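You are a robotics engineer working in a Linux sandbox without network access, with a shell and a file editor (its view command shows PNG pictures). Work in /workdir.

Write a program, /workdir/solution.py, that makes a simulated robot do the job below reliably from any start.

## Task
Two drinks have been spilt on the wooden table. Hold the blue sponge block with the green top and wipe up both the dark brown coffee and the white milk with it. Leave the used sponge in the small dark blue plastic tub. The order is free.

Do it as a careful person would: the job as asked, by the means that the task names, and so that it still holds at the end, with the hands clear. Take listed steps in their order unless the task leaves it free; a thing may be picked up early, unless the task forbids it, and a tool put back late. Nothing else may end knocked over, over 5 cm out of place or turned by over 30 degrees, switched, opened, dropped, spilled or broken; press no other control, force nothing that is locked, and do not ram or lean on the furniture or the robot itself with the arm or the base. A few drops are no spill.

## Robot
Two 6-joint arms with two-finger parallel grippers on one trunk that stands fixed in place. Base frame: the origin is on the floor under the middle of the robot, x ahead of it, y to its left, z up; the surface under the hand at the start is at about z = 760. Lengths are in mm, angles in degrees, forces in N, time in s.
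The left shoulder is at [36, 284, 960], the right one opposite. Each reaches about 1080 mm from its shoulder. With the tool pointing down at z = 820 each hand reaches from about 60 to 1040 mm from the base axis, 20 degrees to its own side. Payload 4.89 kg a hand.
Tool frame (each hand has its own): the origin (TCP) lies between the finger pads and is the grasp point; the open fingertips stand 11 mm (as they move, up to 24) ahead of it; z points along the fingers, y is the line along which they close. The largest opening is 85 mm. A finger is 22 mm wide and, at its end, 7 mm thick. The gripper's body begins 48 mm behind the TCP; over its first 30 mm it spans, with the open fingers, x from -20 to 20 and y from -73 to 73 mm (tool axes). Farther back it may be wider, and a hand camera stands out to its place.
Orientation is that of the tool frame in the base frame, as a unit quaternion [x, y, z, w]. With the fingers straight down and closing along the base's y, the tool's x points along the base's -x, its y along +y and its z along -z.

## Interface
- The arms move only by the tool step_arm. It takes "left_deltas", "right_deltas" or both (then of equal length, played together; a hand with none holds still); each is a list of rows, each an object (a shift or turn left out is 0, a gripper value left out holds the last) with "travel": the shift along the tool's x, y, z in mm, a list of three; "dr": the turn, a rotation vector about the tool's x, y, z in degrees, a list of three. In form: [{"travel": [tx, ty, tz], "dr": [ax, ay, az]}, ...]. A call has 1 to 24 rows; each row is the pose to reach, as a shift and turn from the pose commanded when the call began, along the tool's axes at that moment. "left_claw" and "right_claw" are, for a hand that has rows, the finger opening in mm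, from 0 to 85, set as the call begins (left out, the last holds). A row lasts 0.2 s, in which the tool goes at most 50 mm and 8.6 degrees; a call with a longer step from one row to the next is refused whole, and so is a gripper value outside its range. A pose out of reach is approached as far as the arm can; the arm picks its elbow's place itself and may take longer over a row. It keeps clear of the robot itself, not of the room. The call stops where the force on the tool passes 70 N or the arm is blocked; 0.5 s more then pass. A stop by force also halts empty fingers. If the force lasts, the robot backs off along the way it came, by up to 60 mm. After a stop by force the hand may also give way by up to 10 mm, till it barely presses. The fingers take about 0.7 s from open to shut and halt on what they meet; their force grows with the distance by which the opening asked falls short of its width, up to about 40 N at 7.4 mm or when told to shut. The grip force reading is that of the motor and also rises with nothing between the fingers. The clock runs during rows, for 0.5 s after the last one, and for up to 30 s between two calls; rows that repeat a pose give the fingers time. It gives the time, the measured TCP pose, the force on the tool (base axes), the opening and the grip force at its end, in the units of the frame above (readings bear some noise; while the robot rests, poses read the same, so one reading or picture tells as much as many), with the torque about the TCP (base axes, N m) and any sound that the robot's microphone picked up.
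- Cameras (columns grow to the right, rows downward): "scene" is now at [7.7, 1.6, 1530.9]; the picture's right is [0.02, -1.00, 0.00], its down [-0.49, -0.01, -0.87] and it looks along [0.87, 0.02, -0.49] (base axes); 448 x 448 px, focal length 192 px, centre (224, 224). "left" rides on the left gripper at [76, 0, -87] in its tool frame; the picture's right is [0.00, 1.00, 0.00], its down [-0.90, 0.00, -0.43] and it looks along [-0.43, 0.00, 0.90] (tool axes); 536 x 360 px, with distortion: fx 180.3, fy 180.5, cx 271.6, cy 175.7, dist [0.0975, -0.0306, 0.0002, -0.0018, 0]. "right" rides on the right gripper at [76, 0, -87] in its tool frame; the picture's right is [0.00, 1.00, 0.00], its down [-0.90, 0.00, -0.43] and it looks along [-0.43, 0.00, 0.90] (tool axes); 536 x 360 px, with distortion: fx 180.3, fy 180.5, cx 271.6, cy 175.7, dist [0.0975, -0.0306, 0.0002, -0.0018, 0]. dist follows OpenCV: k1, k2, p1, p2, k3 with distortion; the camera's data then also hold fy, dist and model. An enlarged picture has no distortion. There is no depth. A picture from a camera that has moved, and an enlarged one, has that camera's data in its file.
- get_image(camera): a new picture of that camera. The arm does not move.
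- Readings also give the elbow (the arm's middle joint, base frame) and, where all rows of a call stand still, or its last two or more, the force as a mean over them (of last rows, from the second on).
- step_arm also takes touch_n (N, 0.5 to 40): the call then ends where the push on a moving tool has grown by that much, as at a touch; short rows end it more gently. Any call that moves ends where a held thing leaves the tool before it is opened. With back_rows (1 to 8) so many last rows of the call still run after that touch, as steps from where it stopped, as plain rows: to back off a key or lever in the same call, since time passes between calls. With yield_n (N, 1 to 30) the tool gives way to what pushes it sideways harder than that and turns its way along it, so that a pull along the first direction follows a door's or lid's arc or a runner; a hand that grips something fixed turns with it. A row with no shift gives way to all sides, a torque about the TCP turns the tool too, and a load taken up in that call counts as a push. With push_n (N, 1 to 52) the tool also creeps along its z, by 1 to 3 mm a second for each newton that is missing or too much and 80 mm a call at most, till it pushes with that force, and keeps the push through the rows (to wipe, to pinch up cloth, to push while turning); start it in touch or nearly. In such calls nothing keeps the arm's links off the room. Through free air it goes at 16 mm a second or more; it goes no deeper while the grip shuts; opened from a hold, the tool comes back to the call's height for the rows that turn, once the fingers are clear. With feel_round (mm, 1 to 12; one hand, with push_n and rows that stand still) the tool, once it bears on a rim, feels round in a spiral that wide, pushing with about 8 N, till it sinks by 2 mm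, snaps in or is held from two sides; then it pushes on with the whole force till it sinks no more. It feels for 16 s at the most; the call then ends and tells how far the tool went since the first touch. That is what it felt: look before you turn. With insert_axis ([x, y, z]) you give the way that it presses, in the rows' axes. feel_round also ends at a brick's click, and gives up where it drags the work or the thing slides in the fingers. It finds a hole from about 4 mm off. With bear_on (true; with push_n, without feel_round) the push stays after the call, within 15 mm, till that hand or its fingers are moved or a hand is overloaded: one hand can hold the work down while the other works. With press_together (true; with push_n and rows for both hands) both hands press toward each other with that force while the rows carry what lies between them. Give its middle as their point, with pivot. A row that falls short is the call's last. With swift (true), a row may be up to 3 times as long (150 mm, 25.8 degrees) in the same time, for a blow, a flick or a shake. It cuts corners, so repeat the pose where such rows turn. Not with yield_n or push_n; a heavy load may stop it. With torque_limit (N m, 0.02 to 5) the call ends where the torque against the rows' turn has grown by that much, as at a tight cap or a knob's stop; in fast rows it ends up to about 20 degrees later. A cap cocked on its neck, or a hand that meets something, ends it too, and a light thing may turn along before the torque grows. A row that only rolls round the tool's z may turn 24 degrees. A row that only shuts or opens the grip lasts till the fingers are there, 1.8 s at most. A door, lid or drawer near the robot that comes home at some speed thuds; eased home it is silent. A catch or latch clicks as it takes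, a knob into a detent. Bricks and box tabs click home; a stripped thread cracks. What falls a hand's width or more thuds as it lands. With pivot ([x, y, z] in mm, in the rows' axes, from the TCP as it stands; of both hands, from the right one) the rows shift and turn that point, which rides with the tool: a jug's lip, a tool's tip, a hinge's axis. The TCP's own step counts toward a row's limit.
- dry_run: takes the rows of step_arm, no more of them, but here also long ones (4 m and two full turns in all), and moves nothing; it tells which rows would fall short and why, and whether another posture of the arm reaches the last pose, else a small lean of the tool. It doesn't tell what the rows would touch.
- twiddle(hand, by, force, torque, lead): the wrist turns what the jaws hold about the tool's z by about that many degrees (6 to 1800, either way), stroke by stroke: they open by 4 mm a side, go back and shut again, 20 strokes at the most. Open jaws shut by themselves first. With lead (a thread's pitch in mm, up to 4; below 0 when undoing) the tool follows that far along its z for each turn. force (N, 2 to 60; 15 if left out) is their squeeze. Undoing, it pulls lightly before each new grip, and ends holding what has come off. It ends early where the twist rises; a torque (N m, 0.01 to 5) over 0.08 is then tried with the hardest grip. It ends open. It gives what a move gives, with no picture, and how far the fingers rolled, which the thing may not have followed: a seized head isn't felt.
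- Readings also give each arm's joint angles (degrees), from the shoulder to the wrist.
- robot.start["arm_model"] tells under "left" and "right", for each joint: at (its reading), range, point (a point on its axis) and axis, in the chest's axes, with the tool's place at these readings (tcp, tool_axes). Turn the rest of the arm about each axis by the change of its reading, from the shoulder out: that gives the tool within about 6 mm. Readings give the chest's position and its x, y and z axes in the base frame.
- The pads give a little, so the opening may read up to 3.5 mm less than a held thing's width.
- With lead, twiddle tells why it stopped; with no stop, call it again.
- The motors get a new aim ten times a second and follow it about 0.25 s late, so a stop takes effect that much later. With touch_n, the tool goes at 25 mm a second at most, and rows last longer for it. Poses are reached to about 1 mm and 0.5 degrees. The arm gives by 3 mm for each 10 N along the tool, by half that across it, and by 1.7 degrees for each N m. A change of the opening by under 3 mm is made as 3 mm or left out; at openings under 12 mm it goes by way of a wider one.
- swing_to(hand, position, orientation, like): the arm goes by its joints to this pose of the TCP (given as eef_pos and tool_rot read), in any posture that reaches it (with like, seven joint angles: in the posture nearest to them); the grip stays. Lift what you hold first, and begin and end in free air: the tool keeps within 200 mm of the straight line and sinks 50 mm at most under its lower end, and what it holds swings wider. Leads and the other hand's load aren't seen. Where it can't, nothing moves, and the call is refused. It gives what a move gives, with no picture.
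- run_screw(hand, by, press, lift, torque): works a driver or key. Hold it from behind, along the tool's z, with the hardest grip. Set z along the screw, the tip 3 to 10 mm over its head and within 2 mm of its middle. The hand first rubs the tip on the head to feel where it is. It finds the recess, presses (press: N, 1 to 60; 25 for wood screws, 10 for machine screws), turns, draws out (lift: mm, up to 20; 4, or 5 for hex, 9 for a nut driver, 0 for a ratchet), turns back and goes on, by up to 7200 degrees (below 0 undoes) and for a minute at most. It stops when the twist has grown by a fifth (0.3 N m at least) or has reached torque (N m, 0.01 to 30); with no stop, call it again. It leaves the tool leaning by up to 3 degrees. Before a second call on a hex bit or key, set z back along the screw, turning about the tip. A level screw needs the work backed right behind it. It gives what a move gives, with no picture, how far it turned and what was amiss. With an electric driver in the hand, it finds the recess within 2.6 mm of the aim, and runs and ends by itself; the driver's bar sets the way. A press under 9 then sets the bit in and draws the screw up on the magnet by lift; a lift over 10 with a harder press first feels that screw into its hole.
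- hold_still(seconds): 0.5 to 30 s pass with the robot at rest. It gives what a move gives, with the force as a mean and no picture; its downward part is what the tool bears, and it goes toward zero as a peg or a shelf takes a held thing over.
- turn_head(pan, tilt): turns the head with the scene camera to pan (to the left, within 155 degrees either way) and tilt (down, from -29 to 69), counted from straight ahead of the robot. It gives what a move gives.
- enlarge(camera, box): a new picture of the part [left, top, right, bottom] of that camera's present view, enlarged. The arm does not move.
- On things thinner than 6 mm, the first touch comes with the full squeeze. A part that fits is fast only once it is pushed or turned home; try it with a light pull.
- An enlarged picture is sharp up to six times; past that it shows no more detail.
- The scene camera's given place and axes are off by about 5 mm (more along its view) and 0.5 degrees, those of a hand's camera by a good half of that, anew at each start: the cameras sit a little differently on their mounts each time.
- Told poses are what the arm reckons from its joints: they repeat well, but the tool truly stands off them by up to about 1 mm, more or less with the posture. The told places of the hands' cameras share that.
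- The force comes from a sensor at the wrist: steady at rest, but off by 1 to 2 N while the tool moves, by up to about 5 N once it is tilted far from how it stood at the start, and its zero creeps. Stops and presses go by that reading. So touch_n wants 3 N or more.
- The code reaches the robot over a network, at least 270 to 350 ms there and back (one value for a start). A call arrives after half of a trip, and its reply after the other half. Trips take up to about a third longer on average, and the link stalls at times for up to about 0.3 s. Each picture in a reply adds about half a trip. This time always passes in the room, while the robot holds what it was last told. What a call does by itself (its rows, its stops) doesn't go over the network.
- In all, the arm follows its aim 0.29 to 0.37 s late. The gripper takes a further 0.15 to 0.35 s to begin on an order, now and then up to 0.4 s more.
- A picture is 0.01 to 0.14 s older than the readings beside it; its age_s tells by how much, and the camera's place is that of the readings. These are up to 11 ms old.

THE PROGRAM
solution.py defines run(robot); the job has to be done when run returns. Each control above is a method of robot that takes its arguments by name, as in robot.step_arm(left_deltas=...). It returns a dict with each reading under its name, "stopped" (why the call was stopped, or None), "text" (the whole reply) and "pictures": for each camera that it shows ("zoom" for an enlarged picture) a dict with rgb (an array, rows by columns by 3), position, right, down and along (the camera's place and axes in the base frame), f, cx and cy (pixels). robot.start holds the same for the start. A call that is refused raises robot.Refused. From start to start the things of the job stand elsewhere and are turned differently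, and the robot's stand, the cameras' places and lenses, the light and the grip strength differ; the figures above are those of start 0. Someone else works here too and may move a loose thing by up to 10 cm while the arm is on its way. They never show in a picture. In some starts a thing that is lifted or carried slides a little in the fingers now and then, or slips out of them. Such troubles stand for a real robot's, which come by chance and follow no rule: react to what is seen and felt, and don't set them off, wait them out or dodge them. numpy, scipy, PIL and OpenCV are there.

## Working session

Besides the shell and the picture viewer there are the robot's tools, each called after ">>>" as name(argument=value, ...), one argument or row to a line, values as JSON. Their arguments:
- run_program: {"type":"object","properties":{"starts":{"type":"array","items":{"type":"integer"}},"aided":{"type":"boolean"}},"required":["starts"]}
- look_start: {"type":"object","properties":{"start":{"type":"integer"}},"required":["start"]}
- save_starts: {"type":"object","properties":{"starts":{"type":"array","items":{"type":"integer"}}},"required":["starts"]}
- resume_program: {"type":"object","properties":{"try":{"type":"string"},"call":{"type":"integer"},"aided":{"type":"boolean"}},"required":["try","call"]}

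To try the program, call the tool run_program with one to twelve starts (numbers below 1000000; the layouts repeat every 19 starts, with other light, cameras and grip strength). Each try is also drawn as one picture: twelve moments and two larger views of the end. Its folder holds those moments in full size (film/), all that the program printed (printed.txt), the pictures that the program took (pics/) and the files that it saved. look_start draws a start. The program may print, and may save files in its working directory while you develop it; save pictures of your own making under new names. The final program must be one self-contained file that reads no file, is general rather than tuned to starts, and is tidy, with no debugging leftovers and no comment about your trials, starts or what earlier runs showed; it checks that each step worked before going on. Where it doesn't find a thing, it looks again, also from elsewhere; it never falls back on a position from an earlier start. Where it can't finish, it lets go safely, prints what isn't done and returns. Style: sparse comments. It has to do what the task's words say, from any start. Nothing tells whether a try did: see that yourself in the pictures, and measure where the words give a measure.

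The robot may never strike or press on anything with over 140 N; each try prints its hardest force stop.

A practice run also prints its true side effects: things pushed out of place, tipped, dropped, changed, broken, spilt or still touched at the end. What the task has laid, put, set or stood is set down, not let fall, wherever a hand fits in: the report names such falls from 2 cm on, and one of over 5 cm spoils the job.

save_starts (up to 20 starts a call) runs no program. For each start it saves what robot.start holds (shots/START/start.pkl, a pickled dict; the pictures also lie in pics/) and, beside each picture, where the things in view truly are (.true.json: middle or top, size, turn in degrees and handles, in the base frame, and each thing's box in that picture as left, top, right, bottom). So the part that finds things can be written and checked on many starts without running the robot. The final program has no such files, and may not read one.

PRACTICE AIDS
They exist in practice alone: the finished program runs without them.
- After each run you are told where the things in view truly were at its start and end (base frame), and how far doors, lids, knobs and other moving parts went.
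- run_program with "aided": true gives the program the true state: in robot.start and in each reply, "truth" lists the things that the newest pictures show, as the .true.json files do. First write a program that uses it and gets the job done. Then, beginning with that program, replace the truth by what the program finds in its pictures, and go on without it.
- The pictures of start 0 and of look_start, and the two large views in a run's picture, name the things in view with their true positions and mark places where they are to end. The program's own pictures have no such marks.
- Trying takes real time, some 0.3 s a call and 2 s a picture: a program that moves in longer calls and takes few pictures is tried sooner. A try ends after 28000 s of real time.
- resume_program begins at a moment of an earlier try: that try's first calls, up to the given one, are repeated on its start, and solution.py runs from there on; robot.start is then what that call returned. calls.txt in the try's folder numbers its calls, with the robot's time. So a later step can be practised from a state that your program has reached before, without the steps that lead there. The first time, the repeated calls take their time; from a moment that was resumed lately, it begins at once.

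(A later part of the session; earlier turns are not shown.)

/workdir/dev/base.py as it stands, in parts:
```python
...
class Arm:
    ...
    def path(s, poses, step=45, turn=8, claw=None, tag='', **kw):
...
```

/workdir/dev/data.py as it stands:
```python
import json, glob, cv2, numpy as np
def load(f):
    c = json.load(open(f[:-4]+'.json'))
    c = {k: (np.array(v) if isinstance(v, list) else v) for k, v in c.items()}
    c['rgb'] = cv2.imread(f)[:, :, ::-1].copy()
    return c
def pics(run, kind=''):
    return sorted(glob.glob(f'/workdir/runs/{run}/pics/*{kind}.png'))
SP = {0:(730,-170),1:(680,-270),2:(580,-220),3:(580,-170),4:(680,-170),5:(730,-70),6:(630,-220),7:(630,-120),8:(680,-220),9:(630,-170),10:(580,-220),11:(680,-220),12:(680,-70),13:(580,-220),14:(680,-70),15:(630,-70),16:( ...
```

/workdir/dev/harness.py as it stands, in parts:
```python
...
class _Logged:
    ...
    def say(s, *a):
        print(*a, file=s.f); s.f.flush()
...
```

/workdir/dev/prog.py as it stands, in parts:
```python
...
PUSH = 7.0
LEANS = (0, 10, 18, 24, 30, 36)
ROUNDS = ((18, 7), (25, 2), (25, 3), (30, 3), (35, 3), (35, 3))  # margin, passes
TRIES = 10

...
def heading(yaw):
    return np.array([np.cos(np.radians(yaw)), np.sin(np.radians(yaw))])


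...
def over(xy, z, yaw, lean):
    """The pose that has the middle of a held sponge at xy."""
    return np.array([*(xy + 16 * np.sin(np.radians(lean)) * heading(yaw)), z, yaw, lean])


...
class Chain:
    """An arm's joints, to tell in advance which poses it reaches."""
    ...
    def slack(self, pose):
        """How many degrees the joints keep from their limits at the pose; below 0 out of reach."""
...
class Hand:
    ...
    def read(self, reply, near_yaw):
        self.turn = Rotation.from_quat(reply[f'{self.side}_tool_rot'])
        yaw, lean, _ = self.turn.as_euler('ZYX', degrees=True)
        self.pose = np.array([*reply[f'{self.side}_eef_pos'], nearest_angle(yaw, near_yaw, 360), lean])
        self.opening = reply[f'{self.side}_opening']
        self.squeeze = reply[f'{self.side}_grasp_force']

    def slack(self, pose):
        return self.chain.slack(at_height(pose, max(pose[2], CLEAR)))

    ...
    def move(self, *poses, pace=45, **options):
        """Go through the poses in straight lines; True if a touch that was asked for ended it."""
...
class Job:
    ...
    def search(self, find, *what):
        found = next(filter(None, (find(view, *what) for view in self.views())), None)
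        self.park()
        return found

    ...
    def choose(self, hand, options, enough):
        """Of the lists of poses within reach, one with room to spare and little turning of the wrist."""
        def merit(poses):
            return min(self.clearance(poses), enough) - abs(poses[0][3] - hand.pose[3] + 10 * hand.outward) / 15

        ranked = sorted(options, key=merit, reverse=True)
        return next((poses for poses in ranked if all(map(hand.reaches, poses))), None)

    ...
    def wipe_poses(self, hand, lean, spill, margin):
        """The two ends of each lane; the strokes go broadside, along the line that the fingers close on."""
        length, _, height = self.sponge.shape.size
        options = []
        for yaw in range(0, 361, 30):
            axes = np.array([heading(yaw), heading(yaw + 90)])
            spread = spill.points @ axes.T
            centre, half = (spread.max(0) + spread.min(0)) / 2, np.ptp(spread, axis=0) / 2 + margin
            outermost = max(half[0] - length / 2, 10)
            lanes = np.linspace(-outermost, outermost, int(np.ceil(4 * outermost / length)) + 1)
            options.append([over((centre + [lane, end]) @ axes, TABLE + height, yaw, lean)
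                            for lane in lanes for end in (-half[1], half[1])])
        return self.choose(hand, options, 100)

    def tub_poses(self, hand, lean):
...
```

```bash
cd /workdir; cut -c1-230 runs/010_start132/log.txt; for s in 133 119 115 131 118; do echo == $s; grep -E "looks_dry|>>>|shows_" runs/010_start$s/log.txt; done
```

```text
1 2.7 fly_to<park<park l 9 {} [429.6, 519.9, 1059.5] [-180.    0.] F [0.2, 0.2, 0.0] op 85.2 0.0 el 116.9  
2 5.8 fly_to<park<park r 10 {} [430.0, -520.1, 1060.1] [180.   0.] F [0.1, 0.1, -0.2] op 85.2 0.0 el 116.8  
3 find_spills<<module><_run_code turn_head
4 find_spills<<module><_run_code get_image
5 scene<find_spills<<module> enlarge
      find_spill coffee [769.7 -54.6] 4200 c 0.77
      find_spill milk [771.6 149.2] 5724 c 1.48
6 13.1 fly_to<look_down_on<find_spills l 16 {} [734.6, -54.6, 997.6] [180. -10.] F [0.4, 0.8, 0.2] op 85.2 0.2 el 19.7  
7 look<look_down_on<find_spills get_image
      find_spill coffee [751.1 -50.2] 4384 c 0.69
8 16.1 fly_to<look_down_on<find_spills l 6 {} [736.8, 149.9, 1000.6] [180. -10.] F [0.3, 0.3, 0.3] op 85.2 0.0 el 55.7  
9 look<look_down_on<find_spills get_image
      find_spill milk [751.  150.1] 5284 c 1.34
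10 20.2 fly_to<park<park l 12 {} [427.6, 518.0, 1059.9] [180.   0.] F [0.1, -0.1, 0.2] op 85.2 0.1 el 117.4  
11 scene<<module><_run_code enlarge
      find_tub [1008.3   98.3] yaw 89.0 m 1.00 size [215. 127.  91.]
      find_sponge [ 725.7 -223.8] yaw 89.0 m 0.94 size [90. 60. 32.]
12 26.5 fly_to<aim_grip<pick_up l 19 {} [727.7, -214.1, 888.6] [89. 30.] F [-0.3, 0.9, -0.1] op 85.2 0.0 el 48.5  
13 look<aim_grip<pick_up get_image
      find_sponge [ 731.8 -219.4] yaw 91.0 m 0.96 size [90. 60. 32.]
14 28.7 fly_to<aim_grip<pick_up l 3 {} [732.2, -211.8, 832.5] [91. 30.] F [-0.3, 0.8, 0.3] op 85.2 0.0 el 50.6  
15 look<aim_grip<pick_up get_image
      find_sponge [ 730.7 -219.8] yaw 90.0 m 0.97 size [90. 60. 32.]
16 32.3 aim_grip<pick_up l 2 {'touch_n': 5} [730.7, -211.9, 792.1] [90. 30.] F [-0.4, 1.1, 0.2] op 85.2 0.0 el 51.3  
17 look<aim_grip<pick_up get_image
      find_sponge [ 730.6 -219.3] yaw 90.0 m 0.97 size [90. 60. 32.]
18 35.4 set_claw<pick_up l 3 {'left_claw': np.float64(37.2)} [731.6, -211.4, 794.7] [90. 30.] F [-1.0, 2.2, 4.8] op 39.6 8.5 el 51.5  
19 37.6 pick_up l 2 {} [730.1, -211.8, 820.2] [90. 30.] F [-0.3, 1.1, -0.5] op 39.6 5.7 el 51.2  
20 look<check_hold<wipe get_image
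21 40.6 carry<touch_down<wipe l 7 {} [804.0, -32.5, 810.0] [120.  30.] F [-0.9, 0.6, 0.2] op 39.6 5.9 el 71.5  
22 42.5 touch_down<wipe l 1 {'touch_n': 4} [804.2, -32.8, 798.1] [120.  30.] F [-0.8, 0.6, 1.7] op 39.3 7.3 el 71.6 stopped in row 1 (left hand): the force on the tool changed by as much as was asked; the commanded pose now lies o
23 48.4 wipe l 24 {'push_n': 7.0} [725.3, -82.1, 793.1] [120.  30.] F [2.0, 1.7, 4.5] op 39.6 7.7 el 81.5  
24 54.3 wipe l 24 {'push_n': 7.0} [731.6, -44.8, 788.3] [120.  30.] F [-8.8, -5.5, 14.7] op 41.1 10.9 el 84.4  
25 60.2 wipe l 24 {'push_n': 7.0} [795.7, -11.3, 789.8] [120.  30.] F [-6.0, 2.4, 7.5] op 40.5 8.9 el 75.6  
26 66.0 wipe l 24 {'push_n': 7.0} [750.2, -62.5, 792.8] [120.  30.] F [1.4, 1.6, 3.8] op 39.6 7.5 el 79.3  
27 71.8 wipe l 24 {'push_n': 7.0} [706.5, -61.5, 787.2] [121.  30.] F [-5.8, -8.3, 15.3] op 41.1 10.8 el 87.0  
28 74.3 wipe l 7 {'push_n': 7.0} [785.8, -1.6, 789.1] [120.  30.] F [-7.2, -4.3, 11.3] op 40.8 10.1 el 78.5  
29 77.3 carry<wipe l 10 {} [638.6, 199.2, 819.2] [120.  29.] F [-1.0, 0.2, -0.7] op 39.3 6.5 el 118.3  
30 scene<wipe<<module> enlarge
31 look<check_hold<wipe get_image
32 81.6 carry<touch_down<wipe l 11 {} [813.5, -36.1, 811.7] [120.  30.] F [-1.3, 0.4, -0.6] op 39.3 6.6 el 69.1  
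33 83.6 touch_down<wipe l 1 {'touch_n': 4} [813.5, -35.1, 797.2] [120.  30.] F [-1.2, 0.0, 0.9] op 39.6 7.2 el 69.4 stopped in row 1 (left hand): the force on the tool changed by as much as was asked; the commanded pose now lies o
34 89.5 wipe l 24 {'push_n': 7.0} [705.4, -54.2, 786.7] [120.  30.] F [5.5, 3.5, 10.5] op 40.8 10.2 el 88.3  
35 95.3 wipe l 24 {'push_n': 7.0} [695.0, -55.2, 785.4] [120.  31.] F [-7.3, -8.3, 17.4] op 40.5 9.7 el 89.7  
36 97.7 wipe l 7 {'push_n': 7.0} [788.5, 10.4, 785.3] [120.  30.] F [-6.2, -3.4, 10.2] op 40.5 9.6 el 78.9  
37 100.8 carry<wipe l 10 {} [636.9, 197.1, 820.3] [119.  29.] F [-0.9, -0.1, -0.7] op 39.3 6.9 el 118.6  
38 scene<wipe<<module> enlarge
      looks_dry False change 0.049 mean [0.0058 0.008  0.012 ] wet 0.16
39 look<check_hold<wipe get_image
40 105.0 carry<touch_down<wipe l 10 {} [814.0, -34.8, 809.4] [120.  30.] F [-1.2, 0.1, -0.6] op 39.3 6.9 el 69.3  
41 107.1 touch_down<wipe l 1 {'touch_n': 4} [814.1, -34.7, 796.0] [120.  30.] F [-1.1, 0.1, 1.2] op 39.6 7.9 el 69.3 stopped in row 1 (left hand): the force on the tool changed by as much as was asked; the commanded pose now lies 
42 113.0 wipe l 24 {'push_n': 7.0} [705.5, -52.9, 785.2] [120.  30.] F [4.7, 4.2, 10.4] op 40.0 9.0 el 88.4  
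43 118.8 wipe l 24 {'push_n': 7.0} [693.7, -56.2, 784.9] [120.  31.] F [-8.4, -10.9, 20.3] op 41.7 10.9 el 89.9  
44 124.7 wipe l 24 {'push_n': 7.0} [769.2, -27.4, 785.1] [120.  29.] F [-5.7, -2.8, 8.1] op 40.5 9.3 el 78.9  
45 128.3 wipe l 12 {'push_n': 7.0} [687.8, -54.0, 785.4] [120.  30.] F [5.2, 4.5, 12.5] op 40.5 8.4 el 91.5  
46 131.6 carry<wipe l 11 {} [635.3, 196.0, 817.4] [120.  29.] F [-0.9, 0.0, -0.7] op 39.3 7.1 el 118.1  
47 scene<wipe<<module> enlarge
      looks_dry True change 0.011 mean [-0.0015 -0.0015 -0.0002] wet 0.15
48 look<check_hold<wipe get_image
49 135.4 carry<touch_down<wipe l 8 {} [812.5, 170.1, 808.7] [120.  30.] F [-1.0, -0.1, -0.5] op 39.3 7.2 el 85.8  
50 137.4 touch_down<wipe l 1 {'touch_n': 4} [812.9, 170.2, 793.5] [120.  30.] F [-1.1, -0.1, 1.2] op 39.6 7.7 el 85.9 stopped in row 1 (left hand): the force on the tool changed by as much as was asked; the commanded pose now lies
51 143.2 wipe l 24 {'push_n': 7.0} [705.2, 155.9, 785.3] [120.  30.] F [5.9, 4.3, 12.7] op 40.5 8.5 el 105.7  
52 149.1 wipe l 24 {'push_n': 7.0} [696.1, 151.4, 784.5] [120.  31.] F [-10.7, -12.0, 24.1] op 42.3 12.7 el 106.5  
53 154.9 wipe l 24 {'push_n': 7.0} [768.1, 180.0, 785.2] [120.  29.] F [-5.5, -3.0, 8.3] op 40.5 9.4 el 94.9  
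54 160.7 wipe l 24 {'push_n': 7.0} [804.0, 192.9, 786.1] [120.  30.] F [0.8, -4.4, 7.0] op 40.0 8.9 el 89.1  
55 166.6 wipe l 24 {'push_n': 7.0} [749.3, 141.4, 789.8] [120.  30.] F [0.9, 1.1, 1.7] op 39.6 8.6 el 96.6  
56 172.4 wipe l 24 {'push_n': 7.0} [700.0, 122.8, 787.6] [120.  30.] F [-1.8, 2.6, 2.7] op 40.0 8.0 el 104.4  
57 178.3 wipe l 24 {'push_n': 7.0} [760.1, 189.5, 785.1] [120.  30.] F [-7.8, -4.5, 11.8] op 40.0 8.6 el 97.0  
58 184.2 wipe l 24 {'push_n': 7.0} [791.7, 208.3, 785.0] [120.  31.] F [2.4, -9.0, 14.5] op 40.5 9.7 el 92.0  
59 186.8 wipe l 8 {'push_n': 7.0} [684.2, 158.8, 785.1] [120.  30.] F [5.7, 4.0, 11.5] op 40.5 7.9 el 109.2  
60 189.6 carry<wipe l 9 {} [694.0, 395.0, 813.7] [120.  29.] F [-1.2, -0.1, -0.8] op 39.3 7.1 el 109.8  
61 scene<wipe<<module> enlarge
62 look<check_hold<wipe get_image
63 193.7 carry<touch_down<wipe l 10 {} [823.3, 168.1, 805.4] [120.  30.] F [-1.0, 0.2, -1.0] op 39.3 7.8 el 83.6  
64 195.7 touch_down<wipe l 1 {'touch_n': 4} [822.2, 167.7, 791.5] [120.  30.] F [-1.1, 0.0, 0.6] op 39.6 8.0 el 83.9 stopped in row 1 (left hand): the force on the tool changed by as much as was asked; the commanded pose now lies 
65 201.6 wipe l 24 {'push_n': 7.0} [741.2, 182.2, 784.8] [120.  30.] F [8.3, 4.8, 15.7] op 41.7 10.4 el 100.8  
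66 207.5 wipe l 24 {'push_n': 7.0} [732.1, 154.5, 785.2] [120.  30.] F [4.4, 3.2, 8.7] op 40.8 9.7 el 100.5  
67 211.8 wipe l 13 {'push_n': 7.0} [786.5, 218.7, 785.4] [120.  30.] F [-7.5, -4.6, 11.7] op 39.6 8.3 el 92.5  
68 214.5 carry<wipe l 8 {} [697.5, 397.6, 813.8] [120.  30.] F [-0.8, 0.1, -0.9] op 39.6 6.9 el 109.5  
69 scene<wipe<<module> enlarge
      looks_dry True change 0.019 mean [0.0006 0.0012 0.0017] wet 0.07
70 look<check_hold<put_away get_image
71 scene<aim_at_tub<put_away enlarge
      find_tub [1006.4   98.2] yaw 88.5 m 1.00 size [215. 127.  91.]
72 220.8 carry<aim_at_tub<put_away l 17 {} [994.0, 97.1, 912.4] [178.  30.] F [-1.3, -0.6, -1.6] op 39.6 6.8 el 33.3  
73 look<aim_at_tub<put_away get_image
      find_tub [1002.1   99.2] yaw 90.5 m 0.98 size [215. 127.  91.]
74 223.1 carry<aim_at_tub<put_away l 2 {} [991.1, 100.0, 910.9] [-179.   30.] F [-1.3, -0.8, -1.3] op 39.6 7.0 el 33.3  
75 228.9 put_away l 3 {'touch_n': 3} [991.3, 98.6, 798.0] [-180.   30.] F [-1.6, -0.7, -0.8] op 40.0 7.7 el 37.2 stopped in row 3 (left hand): the force on the tool changed by as much as was asked; the commanded pose now lies on t
76 231.2 set_claw<put_away l 3 {'left_claw': 75.0} [991.1, 98.9, 798.7] [-180.   30.] F [-1.2, -0.9, -1.3] op 74.8 0.0 el 37.3  
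77 233.2 put_away l 5 {} [990.4, 99.0, 911.0] [-180.   30.] F [-1.3, -0.9, -1.0] op 74.8 0.1 el 34.2  
78 look<put_away<<module> get_image
      find_tub [1000.7   99.6] yaw 90.0 m 0.95 size [215. 127.  91.]
      shows_sponge_in_tub True
79 238.5 fly_to<park<park l 17 {} [428.5, 517.2, 1059.4] [-180.    0.] F [0.4, 0.0, -0.4] op 74.8 0.1 el 117.1  
>>> Both drinks are wiped up; the sponge is in the tub.
END 238.5
== 133
      looks_dry False change 0.018 mean [0.0011 0.0026 0.0065] wet 0.13
      looks_dry True change 0.010 mean [-0.0003  0.0009  0.0009] wet 0.13
      looks_dry False change 0.078 mean [-0.0026 -0.0114 -0.0497] wet 0.10
      looks_dry True change 0.016 mean [0.0007 0.0003 0.002 ] wet 0.10
      shows_sponge_in_tub True
>>> Both drinks are wiped up; the sponge is in the tub.
== 119
      looks_dry False change 0.020 mean [0.0022 0.0045 0.0089] wet 0.06
      looks_dry True change 0.009 mean [0.0002 0.0006 0.0001] wet 0.06
      looks_dry False change 0.126 mean [-0.0018 -0.0112 -0.0596] wet 0.15
      looks_dry True change 0.020 mean [-0.0025 -0.0029 -0.0027] wet 0.15
      shows_sponge_in_tub True
>>> Both drinks are wiped up; the sponge is in the tub.
== 115
      looks_dry False change 0.016 mean [0.0025 0.0049 0.0093] wet 0.11
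      looks_dry True change 0.006 mean [0.0005 0.0008 0.0012] wet 0.11
      looks_dry False change 0.073 mean [-0.0027 -0.0116 -0.0375] wet 0.13
      looks_dry True change 0.014 mean [0.0005 0.0003 0.001 ] wet 0.13
      shows_sponge_in_tub True
>>> Both drinks are wiped up; the sponge is in the tub.
== 131
      looks_dry False change 0.041 mean [0.0114 0.0147 0.0254] wet 0.13
      looks_dry True change 0.007 mean [-0.0013 -0.0009 -0.0006] wet 0.12
      looks_dry False change 0.118 mean [-0.0015 -0.0061 -0.0235] wet 0.07
      looks_dry True change 0.010 mean [-0.0008 -0.0007 -0.0006] wet 0.07
      shows_sponge_in_tub True
>>> Both drinks are wiped up; the sponge is in the tub.
== 118
      looks_dry False change 0.031 mean [0.0024 0.0045 0.0078] wet 0.13
      looks_dry True change 0.009 mean [ 0.0002 -0.0007 -0.0009] wet 0.12
      looks_dry False change 0.080 mean [-0.0024 -0.0101 -0.0489] wet 0.12
      looks_dry True change 0.012 mean [0.0005 0.0004 0.0013] wet 0.11
      shows_sponge_in_tub True
>>> Both drinks are wiped up; the sponge is in the tub.
```

View /workdir/runs/010_start132/film.png

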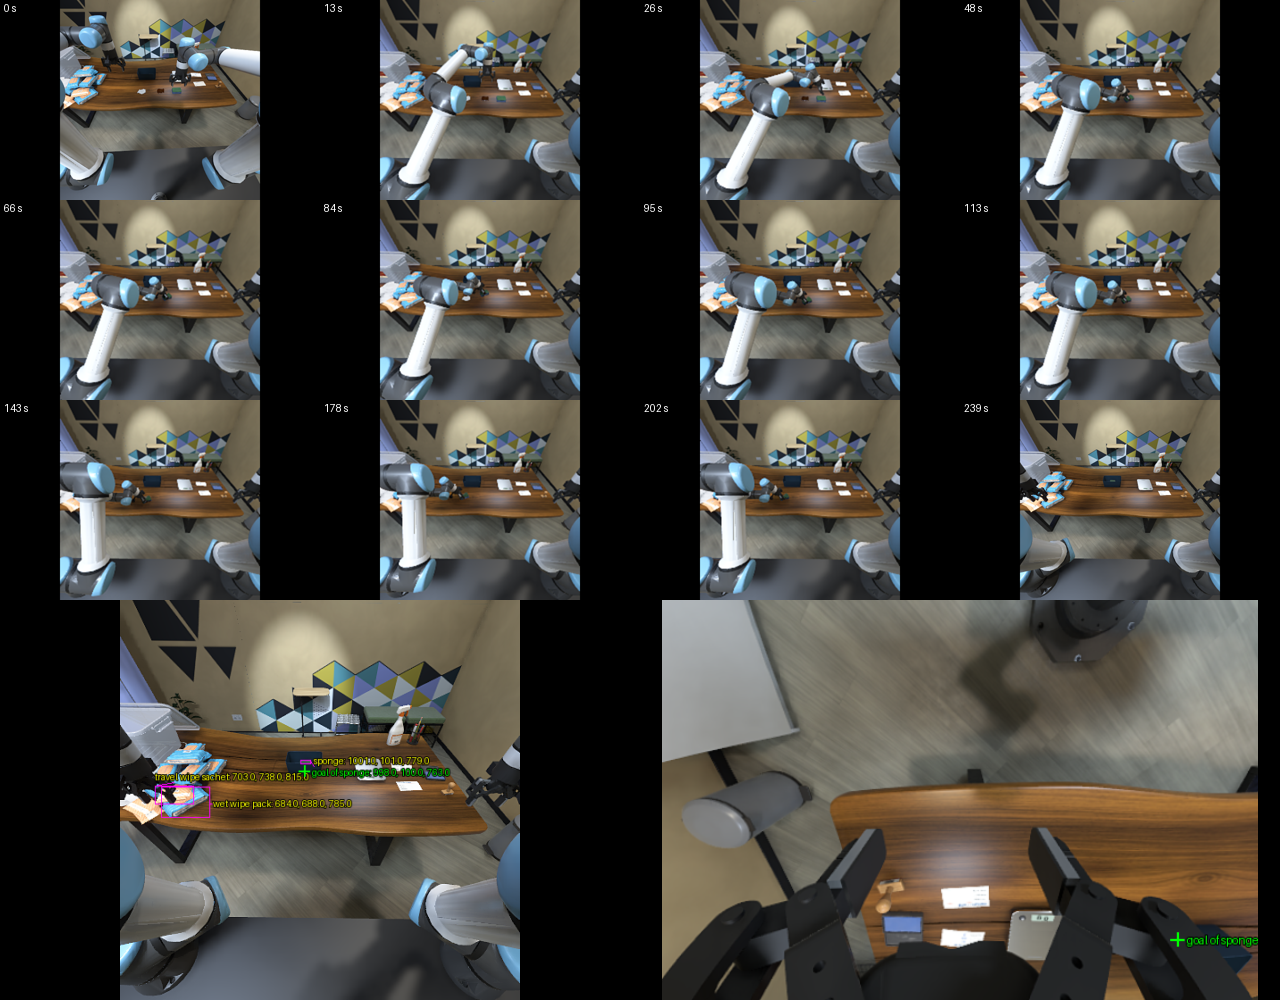

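```bash
cd /workdir; for s in 133 119 115 131 118; do echo == $s; grep -E "set_claw<pick_up" runs/010_start$s/log.txt | cut -c1-150;  python3 - <<E
import re
z=[];td=[];F=[]
for l in open('runs/010_start$s/log.txt'):
    m=re.search(r"\} \[([-\d.]+), ([-\d.]+), ([-\d.]+)\] \[.*?\] F \[([-\d.]+), ([-\d.]+), ([-\d.]+)\]",l)
    if not m: continue
    if 'push_n' in l: z.append(float(m[3])); F.append(round(float(m[6])))
    elif "touch_n': 4" in l: td.append(float(m[3]))
print('td',td);print('z',[round(a-760) for a in z]);print('F',F)
E
done; cd dev; cat t5.py
```

```text
== 133
18 32.7 set_claw<pick_up l 3 {'left_claw': np.float64(37.2)} [730.8, -161.7, 795.0] [90. 24.] F [0.2, 1.0, 5.9] op 38.8 8.9 el 57.3  
td [799.1, 798.6, 798.5, 798.2, 798.4, 798.1]
z [34, 30, 31, 32, 29, 31, 33, 30, 33, 29, 31, 33, 29, 30, 33, 30, 30, 36, 29, 35, 33, 28]
F [6, 10, 8, 5, 10, 8, 5, 10, 5, 11, 9, 4, 12, 9, 5, 8, 9, 3, 10, 4, 4, 10]
== 119
18 35.4 set_claw<pick_up l 3 {'left_claw': np.float64(37.2)} [727.9, -60.2, 794.6] [90. 18.] F [-0.3, 0.5, 4.6] op 39.5 8.3 el 69.5  
td [800.0, 798.2, 799.5, 797.9, 798.4, 798.3]
z [34, 31, 31, 32, 30, 32, 34, 30, 34, 30, 32, 34, 33, 30, 31, 32, 31, 35, 31, 35, 34, 30]
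F [6, 8, 7, 6, 9, 7, 5, 9, 6, 9, 8, 5, 6, 10, 9, 7, 8, 4, 9, 3, 4, 9]
== 115
18 36.4 set_claw<pick_up l 3 {'left_claw': np.float64(37.2)} [682.9, -264.2, 795.0] [89. 24.] F [-1.2, -0.5, 4.5] op 40.0 8.8 el 47.2  
td [797.8, 798.2, 797.8, 797.7, 797.5, 797.5]
z [33, 30, 32, 32, 30, 31, 34, 30, 33, 30, 31, 34, 29, 31, 34, 32, 30, 36, 30, 36, 34, 30]
F [6, 10, 8, 7, 10, 8, 6, 10, 6, 11, 9, 6, 12, 8, 5, 6, 9, 4, 11, 4, 5, 10]
== 131
18 32.9 set_claw<pick_up l 3 {'left_claw': np.float64(37.2)} [530.0, -170.0, 794.4] [90.  0.] F [-0.1, 1.3, 4.8] op 40.0 8.1 el 75.4  
td [798.8, 799.1, 799.7, 798.7, 798.4, 799.0]
z [31, 30, 31, 31, 30, 32, 30, 32, 30, 31, 32, 31, 31, 30, 32, 31, 31, 31, 31, 31, 31]
F [6, 7, 6, 7, 8, 6, 8, 7, 7, 6, 6, 6, 6, 6, 6, 7, 6, 7, 6, 7, 7]
== 118
18 33.4 set_claw<pick_up l 3 {'left_claw': np.float64(37.2)} [677.9, -163.9, 794.8] [89. 10.] F [-0.7, 1.0, 4.9] op 39.1 7.9 el 58.1  
td [798.7, 797.3, 797.5, 797.3, 797.0, 796.9]
z [33, 30, 31, 30, 30, 31, 32, 30, 31, 31, 29, 31, 29, 30, 30, 29, 30, 32, 29, 32, 31, 28]
F [6, 8, 7, 7, 9, 7, 5, 8, 5, 6, 9, 6, 8, 8, 6, 7, 7, 4, 8, 4, 5, 9]
from data import *
from prog import *
import sys
rows=[]
for run in sys.argv[1:]:
    f=pics(run,'zoom')[1:-1]
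    ims=[cv2.resize(cv2.imread(x)[74:374,74:374],(300,300)) for x in f]
    d=[np.clip(128+8*(cv2.GaussianBlur(b.astype(np.float32)-a,(0,0),1)),0,255).astype(np.uint8) for a,b in zip(ims,ims[1:]+ims[-1:])]
    rows+= [np.hstack(ims),np.hstack(d)]
w=max(r.shape[1] for r in rows)
cv2.imwrite('/workdir/m.png',np.vstack([np.pad(r,((0,0),(0,w-r.shape[1]),(0,0))) for r in rows]))
```

```bash
cd /workdir/dev; cat data.py; cat > t9.py <<'E'
import pickle
from data import *
from prog import *
for st in (18,37,0,19,5,24,1,20):
    s=pickle.load(open(f'/workdir/shots/{st}/start.pkl','rb'))
    c=Chain(s,'left'); sp=np.array(SP[st%19],float); tub=sp+[270,320]
    print(st,s['chest position'],[ (l,round(c.slack(over(tub+[-3,0],916,180,l)),1),round(c.slack(over(sp,916,90,l)),1)) for l in LEANS])
E
python3 t9.py
```

```text
import json, glob, cv2, numpy as np
def load(f):
    c = json.load(open(f[:-4]+'.json'))
    c = {k: (np.array(v) if isinstance(v, list) else v) for k, v in c.items()}
    c['rgb'] = cv2.imread(f)[:, :, ::-1].copy()
    return c
def pics(run, kind=''):
    return sorted(glob.glob(f'/workdir/runs/{run}/pics/*{kind}.png'))
SP = {0:(730,-170),1:(680,-270),2:(580,-220),3:(580,-170),4:(680,-170),5:(730,-70),6:(630,-220),7:(630,-120),8:(680,-220),9:(630,-170),10:(580,-220),11:(680,-220),12:(680,-70),13:(580,-220),14:(680,-70),15:(630,-70),16:(630,-220),17:(530,-170),18:(730,-220)}
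18 [0.1, 0.0, 959.9] [(0, -1, -1), (10, -1, np.float64(15.3)), (18, -1, np.float64(31.3)), (24, np.float64(20.5), np.float64(39.1)), (30, np.float64(32.7), np.float64(45.3)), (36, np.float64(40.7), np.float64(50.6))]
37 [-0.0, 0.1, 959.9] [(0, -1, -1), (10, -1, np.float64(15.0)), (18, -1, np.float64(31.2)), (24, np.float64(20.4), np.float64(39.0)), (30, np.float64(32.5), np.float64(45.3)), (36, np.float64(40.6), np.float64(50.5))]
0 [-0.1, 0.0, 960.1] [(0, -1, np.float64(15.7)), (10, -1, np.float64(34.4)), (18, np.float64(14.5), np.float64(43.9)), (24, np.float64(30.2), np.float64(49.8)), (30, np.float64(39.8), np.float64(54.7)), (36, np.float64(46.8), np.float64(58.9))]
19 [-0.1, 0.1, 960.1] [(0, -1, np.float64(15.6)), (10, -1, np.float64(34.3)), (18, np.float64(14.4), np.float64(44.0)), (24, np.float64(30.3), np.float64(49.7)), (30, np.float64(39.8), np.float64(54.7)), (36, np.float64(46.8), np.float64(58.9))]
5 [0.0, 0.3, 959.9] [(0, -1, np.float64(46.2)), (10, -1, np.float64(54.9)), (18, np.float64(30.7), np.float64(60.9)), (24, np.float64(41.3), np.float64(64.9)), (30, np.float64(49.1), np.float64(68.4)), (36, np.float64(55.2), np.float64(68.7))]
24 [-0.1, 0.0, 960.2] [(0, -1, np.float64(46.3)), (10, -1, np.float64(55.0)), (18, np.float64(30.7), np.float64(61.0)), (24, np.float64(41.3), np.float64(65.0)), (30, np.float64(49.1), np.float64(68.4)), (36, np.float64(55.3), np.float64(68.7))]
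1 [-0.1, 0.0, 959.8] [(0, -1, -1), (10, -1, np.float64(16.5)), (18, np.float64(22.8), np.float64(32.9)), (24, np.float64(34.9), np.float64(40.9)), (30, np.float64(43.2), np.float64(47.5)), (36, np.float64(49.4), np.float64(52.7))]
20 [0.1, -0.1, 959.9] [(0, -1, -1), (10, -1, np.float64(16.6)), (18, np.float64(23.0), np.float64(32.9)), (24, np.float64(35.0), np.float64(41.0)), (30, np.float64(43.3), np.float64(47.5)), (36, np.float64(49.5), np.float64(52.8))]
```

```bash
cd /workdir/dev; python3 - <<'E'
s=open('prog.py').read()
s=s.replace("""LEANS = (0, 10, 18, 24, 30, 36)
""","""LEANS = (0, 10, 18, 24, 30, 36)
MOST_WIPING_LEAN = 24  # a steeper grip brings the fingertips down to the table
""")
s=s.replace("""        return self.choose(hand, options, 100)
""","""        return self.choose(hand, options, 100) if lean <= MOST_WIPING_LEAN else None
""")
open('prog.py','w').write(s)
E
cat > scen.py <<'E'

# ---- dev scenarios
def _setup(L):
    import inspect
    G = globals()
    key = min(_IDS, key=lambda k: np.linalg.norm(np.array(_IDS[k]) - np.r_[L.start['left_eef_pos'], L.start['right_eef_pos']]))
    scs = _SCEN.get(key, [])
    print('scenario', key, scs)
    if not any(sc[0] == 'full' for sc in scs):
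        G['ROUNDS'] = ((18, 3), (25, 1), (35, 1)); G['looks_dry'] = lambda *a: True
    def stack(): return [f.function for f in inspect.stack()]
    def truth(name):
        for t in (L.last.get('truth') or []):
            if t.get('name', '') == name: return t
    for sc in scs:
        kind = sc[0]
        if kind == 'drop':   # where, nth, fraction
            def mk(sc):
                st = {'n': 0}; old = Hand.send
                def send(self, rows, near_yaw, **o):
                    s = stack()
                    if self.loaded and all(w in s for w in sc[1].split('+') if w != 'push') and (('push' in sc[1]) == ('push_n' in o)):
                        st['n'] += 1
                        if st['n'] == sc[2]:
                            k = max(1, int(len(rows) * sc[3])); old(self, rows[:k], near_yaw, **o)
                            L.say('   !! dropping at', self.pose.round())
                            L.step_arm(**{f'{self.side}_deltas': [{}] * 3, f'{self.side}_claw': 80})
                            if 'push_n' in o: L.step_arm(**{f'{self.side}_deltas': [{'travel': [0, 0, -40]}]})
                            return old(self, [{}] * 3, near_yaw, **{f'{self.side}_claw': 37.2})
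                    return old(self, rows, near_yaw, **o)
                Hand.send = send
            mk(sc)
        if kind == 'off':    # along, up, turn
            def mk(sc):
                st = {'n': 0}; old = Job.aim_grip
                def aim(self):
                    g = old(self); st['n'] += 1
                    if st['n'] == 1:
                        self.hand.move(g + np.r_[sc[1] * heading(g[3]), sc[2], sc[3], 0])
                    return g
                Job.aim_grip = aim
            mk(sc)
        if kind == 'stale':  # finder, caller, count, dx, dy, dyaw
            def mk(sc):
                st = {'n': 0}; old = G[sc[1]]
                def f(view):
                    r = old(view)
                    if r and st['n'] < sc[2]:
                        st['n'] += 1; r = r._replace(xy=r.xy + sc[3:5], yaw=(r.yaw + sc[5]) % 180); L.say('   !! stale', r.xy)
                    return r
                G[sc[1]] = f
            mk(sc)
        if kind == 'blind':  # finder, count
            def mk(sc):
                st = {'n': 0}; old = G[sc[1]]
                def f(*a):
                    st['n'] += 1
                    return None if st['n'] <= sc[2] else old(*a)
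                G[sc[1]] = f
            mk(sc)
        if kind == 'set':
            G[sc[1]] = sc[2]
        if kind == 'code':
            exec(sc[1], {**G, 'L': L, 'G': G})
E
cat > mk.py <<'E'
import sys,pickle,numpy as np
def build(scen):
    ids={}
    for st in range(39):
        s=pickle.load(open(f'/workdir/shots/{st}/start.pkl','rb')); ids[st]=list(s['left_eef_pos'])+list(s['right_eef_pos'])
    open('/workdir/solution.py','w').write(open('/workdir/dev/prog.py').read()+open('/workdir/dev/harness.py').read()+f'\n_IDS={ids}\n_SCEN={scen!r}\n'+open('/workdir/dev/scen.py').read())
    print(sorted(scen))
E
python3 - <<'E'
import sys; sys.path.insert(0,'.')
from mk import build
build({
 0:[('drop','aim_at_tub+carry',1,0.45)],
 1:[('drop','aim_at_tub+carry',1,0.7)],
 2:[('drop','aim_at_tub+carry',1,0.85)],
 3:[('drop','touch_down+carry',1,0.6)],
 4:[('drop','wipe+push',1,0.5)],
 5:[('off',20,0,0)],
 6:[('off',-20,0,0)],
 7:[('stale','find_sponge',1,70,70,30)],
 8:[('stale','find_sponge',1,0,-100,-40)],
 9:[('stale','find_tub',2,-70,70,20)],
 18:[('stale','find_tub',2,-20,-100,0)],
 12:[('blind','find_sponge',7),('blind','find_tub',7)],
})
E
```

```text
[0, 1, 2, 3, 4, 5, 6, 7, 8, 9, 12, 18]
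```

>>> run_program(
  starts=[0,1,2,3,4,5,6,7,8,9,18,12],
  aided=true,
)

```text
start 0: the program ran to its end; ended at 163 s after 75 calls; force stops 0; side effects: none; picture: runs/011_start0/film.png
truly, at the start (base frame, mm): sponge middle [730.0, -170.0, 776.0]
truly, at the end (base frame, mm): sponge middle [1002.0, 153.0, 779.0]; small plastic tub top [1000.0, 150.0, 763.0], turned -90.0 degrees; wet wipe pack middle [684.0, 738.0, 785.0], turned -40.0 degrees
truly, parts that move: kitchen scale tare button slides from 0 (shut) to 2 (open) mm: -0 at the start, -0 to -0 on the way, -0 at the end
scenario 0 [('drop', 'aim_at_tub+carry', 1, 0.45)]
Starting afresh: the sponge slipped out of the fingers.
Both drinks are wiped up; the sponge is in the tub.

start 1: the program ran to its end; ended at 298 s after 136 calls; force stops 0; side effects: sponge tipped; sponge was dropped, not set down; picture: runs/011_start1/film.png
truly, at the start (base frame, mm): sponge middle [680.0, -270.0, 776.0]
truly, at the end (base frame, mm): sponge middle [727.0, 111.0, 776.0]; wet wipe pack middle [634.0, 638.0, 785.0], turned -40.0 degrees; travel wipe sachet middle [653.0, 688.0, 815.0], turned -78.0 degrees; wet wipe pack middle [714.0, 709.0, 785.0], turned -37.0 degrees; travel wipe sachet middle [583.0, 816.0, 766.0], turned -126.0 degrees
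truly, parts that move: kitchen scale tare button slides from 0 (shut) to 2 (open) mm: -0 at the start, -0 to -0 on the way, -0 at the end
scenario 1 [('drop', 'aim_at_tub+carry', 1, 0.7)]
Starting afresh: the sponge slipped out of the fingers.
Starting afresh: the sponge is not where it was.
Starting afresh: the sponge is not where it was.
Starting afresh: the sponge is not where it was.
Starting afresh: the sponge is not where it was.
Starting afresh: the sponge is not where it was.
Starting afresh: the sponge is not where it was.
Starting afresh: the sponge is not where it was.
Starting afresh: the sponge is not where it was.
Starting afresh: the sponge is not where it was.
Not done: the sponge is not in the tub.

start 2: the program ran to its end; ended at 151 s after 80 calls; force stops 0; side effects: sponge tipped; sponge was dropped, not set down; picture: runs/011_start2/film.png
truly, at the start (base frame, mm): sponge middle [580.0, -220.0, 776.0]; kitchen scale tare button middle [754.0, -355.0, 779.0], slid to -0.0 (shut 0.0, open 2.0)
truly, at the end (base frame, mm): sponge middle [856.0, 153.0, 779.0]; small plastic tub top [850.0, 100.0, 763.0], turned -90.0 degrees; wet wipe pack middle [534.0, 688.0, 785.0], turned -40.0 degrees; travel wipe sachet middle [553.0, 738.0, 815.0], turned -78.0 degrees; rubber stamp middle [640.0, -700.0, 799.0], turned -80.0 degrees; wet wipe pack middle [702.0, 709.0, 836.0], turned -7.0 degrees; packing card middle [700.0, -510.0, 760.0], turned -86.0 degrees; wet wipe pack middle [614.0, 759.0, 785.0], turned -37.0 degrees
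truly, parts that move: kitchen scale tare button slides from 0 (shut) to 2 (open) mm: -0 at the start, -0 to -0 on the way, -0 at the end
scenario 2 [('drop', 'aim_at_tub+carry', 1, 0.85)]
Starting afresh: the sponge slipped out of the fingers.
Starting afresh: the sponge is out of reach.
Starting afresh: the sponge is out of reach.
Starting afresh: the sponge is out of reach.
Starting afresh: the sponge is out of reach.
Starting afresh: the sponge is out of reach.
Starting afresh: the sponge is out of reach.
Starting afresh: the sponge is out of reach.
Starting afresh: the sponge is out of reach.
Starting afresh: the sponge is out of reach.
Not done: the sponge is not in the tub.

start 3: the program ran to its end; ended at 157 s after 73 calls; force stops 0; side effects: none; picture: runs/011_start3/film.png
truly, at the start (base frame, mm): sponge middle [580.0, -170.0, 776.0]; kitchen scale tare button middle [754.0, -305.0, 779.0], slid to -0.0 (shut 0.0, open 2.0)
truly, at the end (base frame, mm): sponge middle [851.0, 156.0, 779.0]; small plastic tub top [850.0, 150.0, 763.0], turned -90.0 degrees; wet wipe pack middle [534.0, 738.0, 785.0], turned -40.0 degrees; rubber stamp middle [640.0, -650.0, 799.0], turned -80.0 degrees; travel wipe sachet middle [553.0, 788.0, 815.0], turned -78.0 degrees; packing card middle [700.0, -460.0, 760.0], turned -86.0 degrees; wet wipe pack middle [702.0, 759.0, 836.0], turned -7.0 degrees; wet wipe pack middle [614.0, 809.0, 785.0], turned -37.0 degrees
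truly, parts that move: kitchen scale tare button slides from 0 (shut) to 2 (open) mm: -0 at the start, -0 to -0 on the way, -0 at the end
scenario 3 [('drop', 'touch_down+carry', 1, 0.6)]
Starting afresh: the sponge slipped out of the fingers.
Both drinks are wiped up; the sponge is in the tub.

start 4: the program ran to its end; ended at 167 s after 76 calls; force stops 0; side effects: none; picture: runs/011_start4/film.png
truly, at the start (base frame, mm): sponge middle [680.0, -170.0, 776.0]; small plastic tub middle [950.0, 150.0, 805.0], turned -90.0 degrees; kitchen scale tare button middle [854.0, -305.0, 779.0], slid to -0.0 (shut 0.0, open 2.0); wet wipe pack middle [634.0, 738.0, 785.0], turned -40.0 degrees; wet wipe pack middle [802.0, 759.0, 836.0], turned -7.0 degrees
truly, at the end (base frame, mm): sponge middle [948.0, 151.0, 779.0]; small plastic tub top [950.0, 150.0, 763.0], turned -90.0 degrees; wet wipe pack middle [634.0, 738.0, 785.0], turned -40.0 degrees; travel wipe sachet middle [653.0, 788.0, 815.0], turned -78.0 degrees; rubber stamp middle [740.0, -650.0, 799.0], turned -80.0 degrees
truly, parts that move: kitchen scale tare button slides from 0 (shut) to 2 (open) mm: -0 at the start, -0 to -0 on the way, -0 at the end
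scenario 4 [('drop', 'wipe+push', 1, 0.5)]
Starting afresh: the sponge slipped out of the fingers.
Both drinks are wiped up; the sponge is in the tub.

start 5: the program ran to its end; ended at 155 s after 73 calls; force stops 0; side effects: none; picture: runs/011_start5/film.png
truly, at the start (base frame, mm): sponge middle [730.0, -70.0, 776.0]; kitchen scale tare button middle [904.0, -205.0, 779.0], slid to -0.0 (shut 0.0, open 2.0)
truly, at the end (base frame, mm): sponge middle [1002.0, 244.0, 779.0]; small plastic tub top [1000.0, 250.0, 763.0], turned -90.0 degrees
truly, parts that move: kitchen scale tare button slides from 0 (shut) to 2 (open) mm: -0 at the start, -0 to -0 on the way, -0 at the end
scenario 5 [('off', 20, 0, 0)]
Starting afresh: the sponge has slid in the fingers.
Both drinks are wiped up; the sponge is in the tub.

start 6: the program ran to its end; ended at 162 s after 73 calls; force stops 0; side effects: none; picture: runs/011_start6/film.png
truly, at the start (base frame, mm): sponge middle [630.0, -220.0, 776.0]
truly, at the end (base frame, mm): sponge middle [897.0, 96.0, 779.0]; small plastic tub top [900.0, 100.0, 763.0], turned -90.0 degrees; wet wipe pack middle [584.0, 688.0, 785.0], turned -40.0 degrees; travel wipe sachet middle [603.0, 738.0, 815.0], turned -78.0 degrees; rubber stamp middle [690.0, -700.0, 799.0], turned -80.0 degrees; wet wipe pack middle [664.0, 759.0, 785.0], turned -37.0 degrees; wet wipe pack middle [752.0, 709.0, 836.0], turned -7.0 degrees; packing card middle [750.0, -510.0, 760.0], turned -86.0 degrees
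truly, parts that move: kitchen scale tare button slides from 0 (shut) to 2 (open) mm: -0 at the start, -0 to -0 on the way, -0 at the end
scenario 6 [('off', -20, 0, 0)]
Starting afresh: the sponge has slid in the fingers.
Both drinks are wiped up; the sponge is in the tub.

start 7: the program ran to its end; ended at 131 s after 58 calls; force stops 0; side effects: none; picture: runs/011_start7/film.png
truly, at the start (base frame, mm): sponge middle [630.0, -120.0, 776.0]; small plastic tub middle [900.0, 200.0, 805.0], turned -90.0 degrees; kitchen scale tare button middle [804.0, -255.0, 779.0], slid to -0.0 (shut 0.0, open 2.0)
truly, at the end (base frame, mm): sponge middle [902.0, 201.0, 779.0]; small plastic tub top [900.0, 200.0, 763.0], turned -90.0 degrees; rubber stamp middle [690.0, -600.0, 799.0], turned -80.0 degrees; wet wipe pack middle [584.0, 788.0, 785.0], turned -40.0 degrees; travel wipe sachet middle [603.0, 838.0, 815.0], turned -78.0 degrees
truly, parts that move: kitchen scale tare button slides from 0 (shut) to 2 (open) mm: -0 at the start, -0 to -0 on the way, -0 at the end
scenario 7 [('stale', 'find_sponge', 1, 70, 70, 30)]
Both drinks are wiped up; the sponge is in the tub.

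start 8: the program ran to its end; ended at 172 s after 74 calls; force stops 0; side effects: none; picture: runs/011_start8/film.png
truly, at the start (base frame, mm): sponge middle [680.0, -220.0, 776.0]; kitchen scale tare button middle [854.0, -355.0, 779.0], slid to -0.0 (shut 0.0, open 2.0); packing card middle [800.0, -510.0, 760.0], turned -86.0 degrees; kitchen scale middle [940.0, -300.0, 769.0], turned -90.0 degrees
truly, at the end (base frame, mm): sponge middle [950.0, 97.0, 779.0]; small plastic tub top [950.0, 100.0, 763.0], turned -90.0 degrees; wet wipe pack middle [634.0, 688.0, 785.0], turned -40.0 degrees; travel wipe sachet middle [653.0, 738.0, 815.0], turned -78.0 degrees
truly, parts that move: kitchen scale tare button slides from 0 (shut) to 2 (open) mm: -0 at the start, -0 to -0 on the way, -0 at the end
scenario 8 [('stale', 'find_sponge', 1, 0, -100, -40)]
Starting afresh: the tub is out of the right hand's reach.
Both drinks are wiped up; the sponge is in the tub.

start 9: the program ran to its end; ended at 134 s after 59 calls; force stops 0; side effects: none; picture: runs/011_start9/film.png
truly, at the start (base frame, mm): sponge middle [630.0, -170.0, 776.0]; kitchen scale tare button middle [804.0, -305.0, 779.0], slid to -0.0 (shut 0.0, open 2.0); kitchen scale middle [890.0, -250.0, 769.0], turned -90.0 degrees
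truly, at the end (base frame, mm): sponge middle [900.0, 151.0, 779.0]; small plastic tub top [900.0, 150.0, 763.0], turned -90.0 degrees; wet wipe pack middle [584.0, 738.0, 785.0], turned -40.0 degrees; rubber stamp middle [690.0, -650.0, 799.0], turned -80.0 degrees; travel wipe sachet middle [603.0, 788.0, 815.0], turned -78.0 degrees; packing card middle [750.0, -460.0, 760.0], turned -86.0 degrees
truly, parts that move: kitchen scale tare button slides from 0 (shut) to 2 (open) mm: -0 at the start, -0 to -0 on the way, -0 at the end
scenario 9 [('stale', 'find_tub', 2, -70, 70, 20)]
Both drinks are wiped up; the sponge is in the tub.

start 18: the program ran to its end; ended at 163 s after 74 calls; force stops 0; side effects: none; picture: runs/011_start18/film.png
truly, at the start (base frame, mm): sponge middle [730.0, -220.0, 776.0]; kitchen scale tare button middle [904.0, -355.0, 779.0], slid to -0.0 (shut 0.0, open 2.0)
truly, at the end (base frame, mm): sponge middle [999.0, 109.0, 779.0]; small plastic tub top [1000.0, 100.0, 763.0], turned -90.0 degrees; wet wipe pack middle [684.0, 688.0, 785.0], turned -40.0 degrees; travel wipe sachet middle [703.0, 738.0, 815.0], turned -78.0 degrees
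truly, parts that move: kitchen scale tare button slides from 0 (shut) to 2 (open) mm: -0 at the start, -0 to -0 on the way, -0 at the end
scenario 18 [('stale', 'find_tub', 2, -20, -100, 0)]
Starting afresh: the tub is out of the left hand's reach.
Both drinks are wiped up; the sponge is in the tub.

start 12: the program ran to its end; ended at 152 s after 77 calls; force stops 0; side effects: none; picture: runs/011_start12/film.png
truly, at the start (base frame, mm): sponge middle [680.0, -70.0, 776.0]; kitchen scale tare button middle [854.0, -205.0, 779.0], slid to -0.0 (shut 0.0, open 2.0); packing card middle [800.0, -360.0, 760.0], turned -86.0 degrees; wet wipe pack middle [634.0, 838.0, 785.0], turned -40.0 degrees
truly, at the end (base frame, mm): sponge middle [946.0, 250.0, 779.0]; small plastic tub top [950.0, 250.0, 763.0], turned -90.0 degrees; rubber stamp middle [740.0, -550.0, 799.0], turned -80.0 degrees
truly, parts that move: kitchen scale tare button slides from 0 (shut) to 2 (open) mm: -0 at the start, -0 to -0 on the way, -0 at the end
scenario 12 [('blind', 'find_sponge', 7), ('blind', 'find_tub', 7)]
Both drinks are wiped up; the sponge is in the tub.
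```

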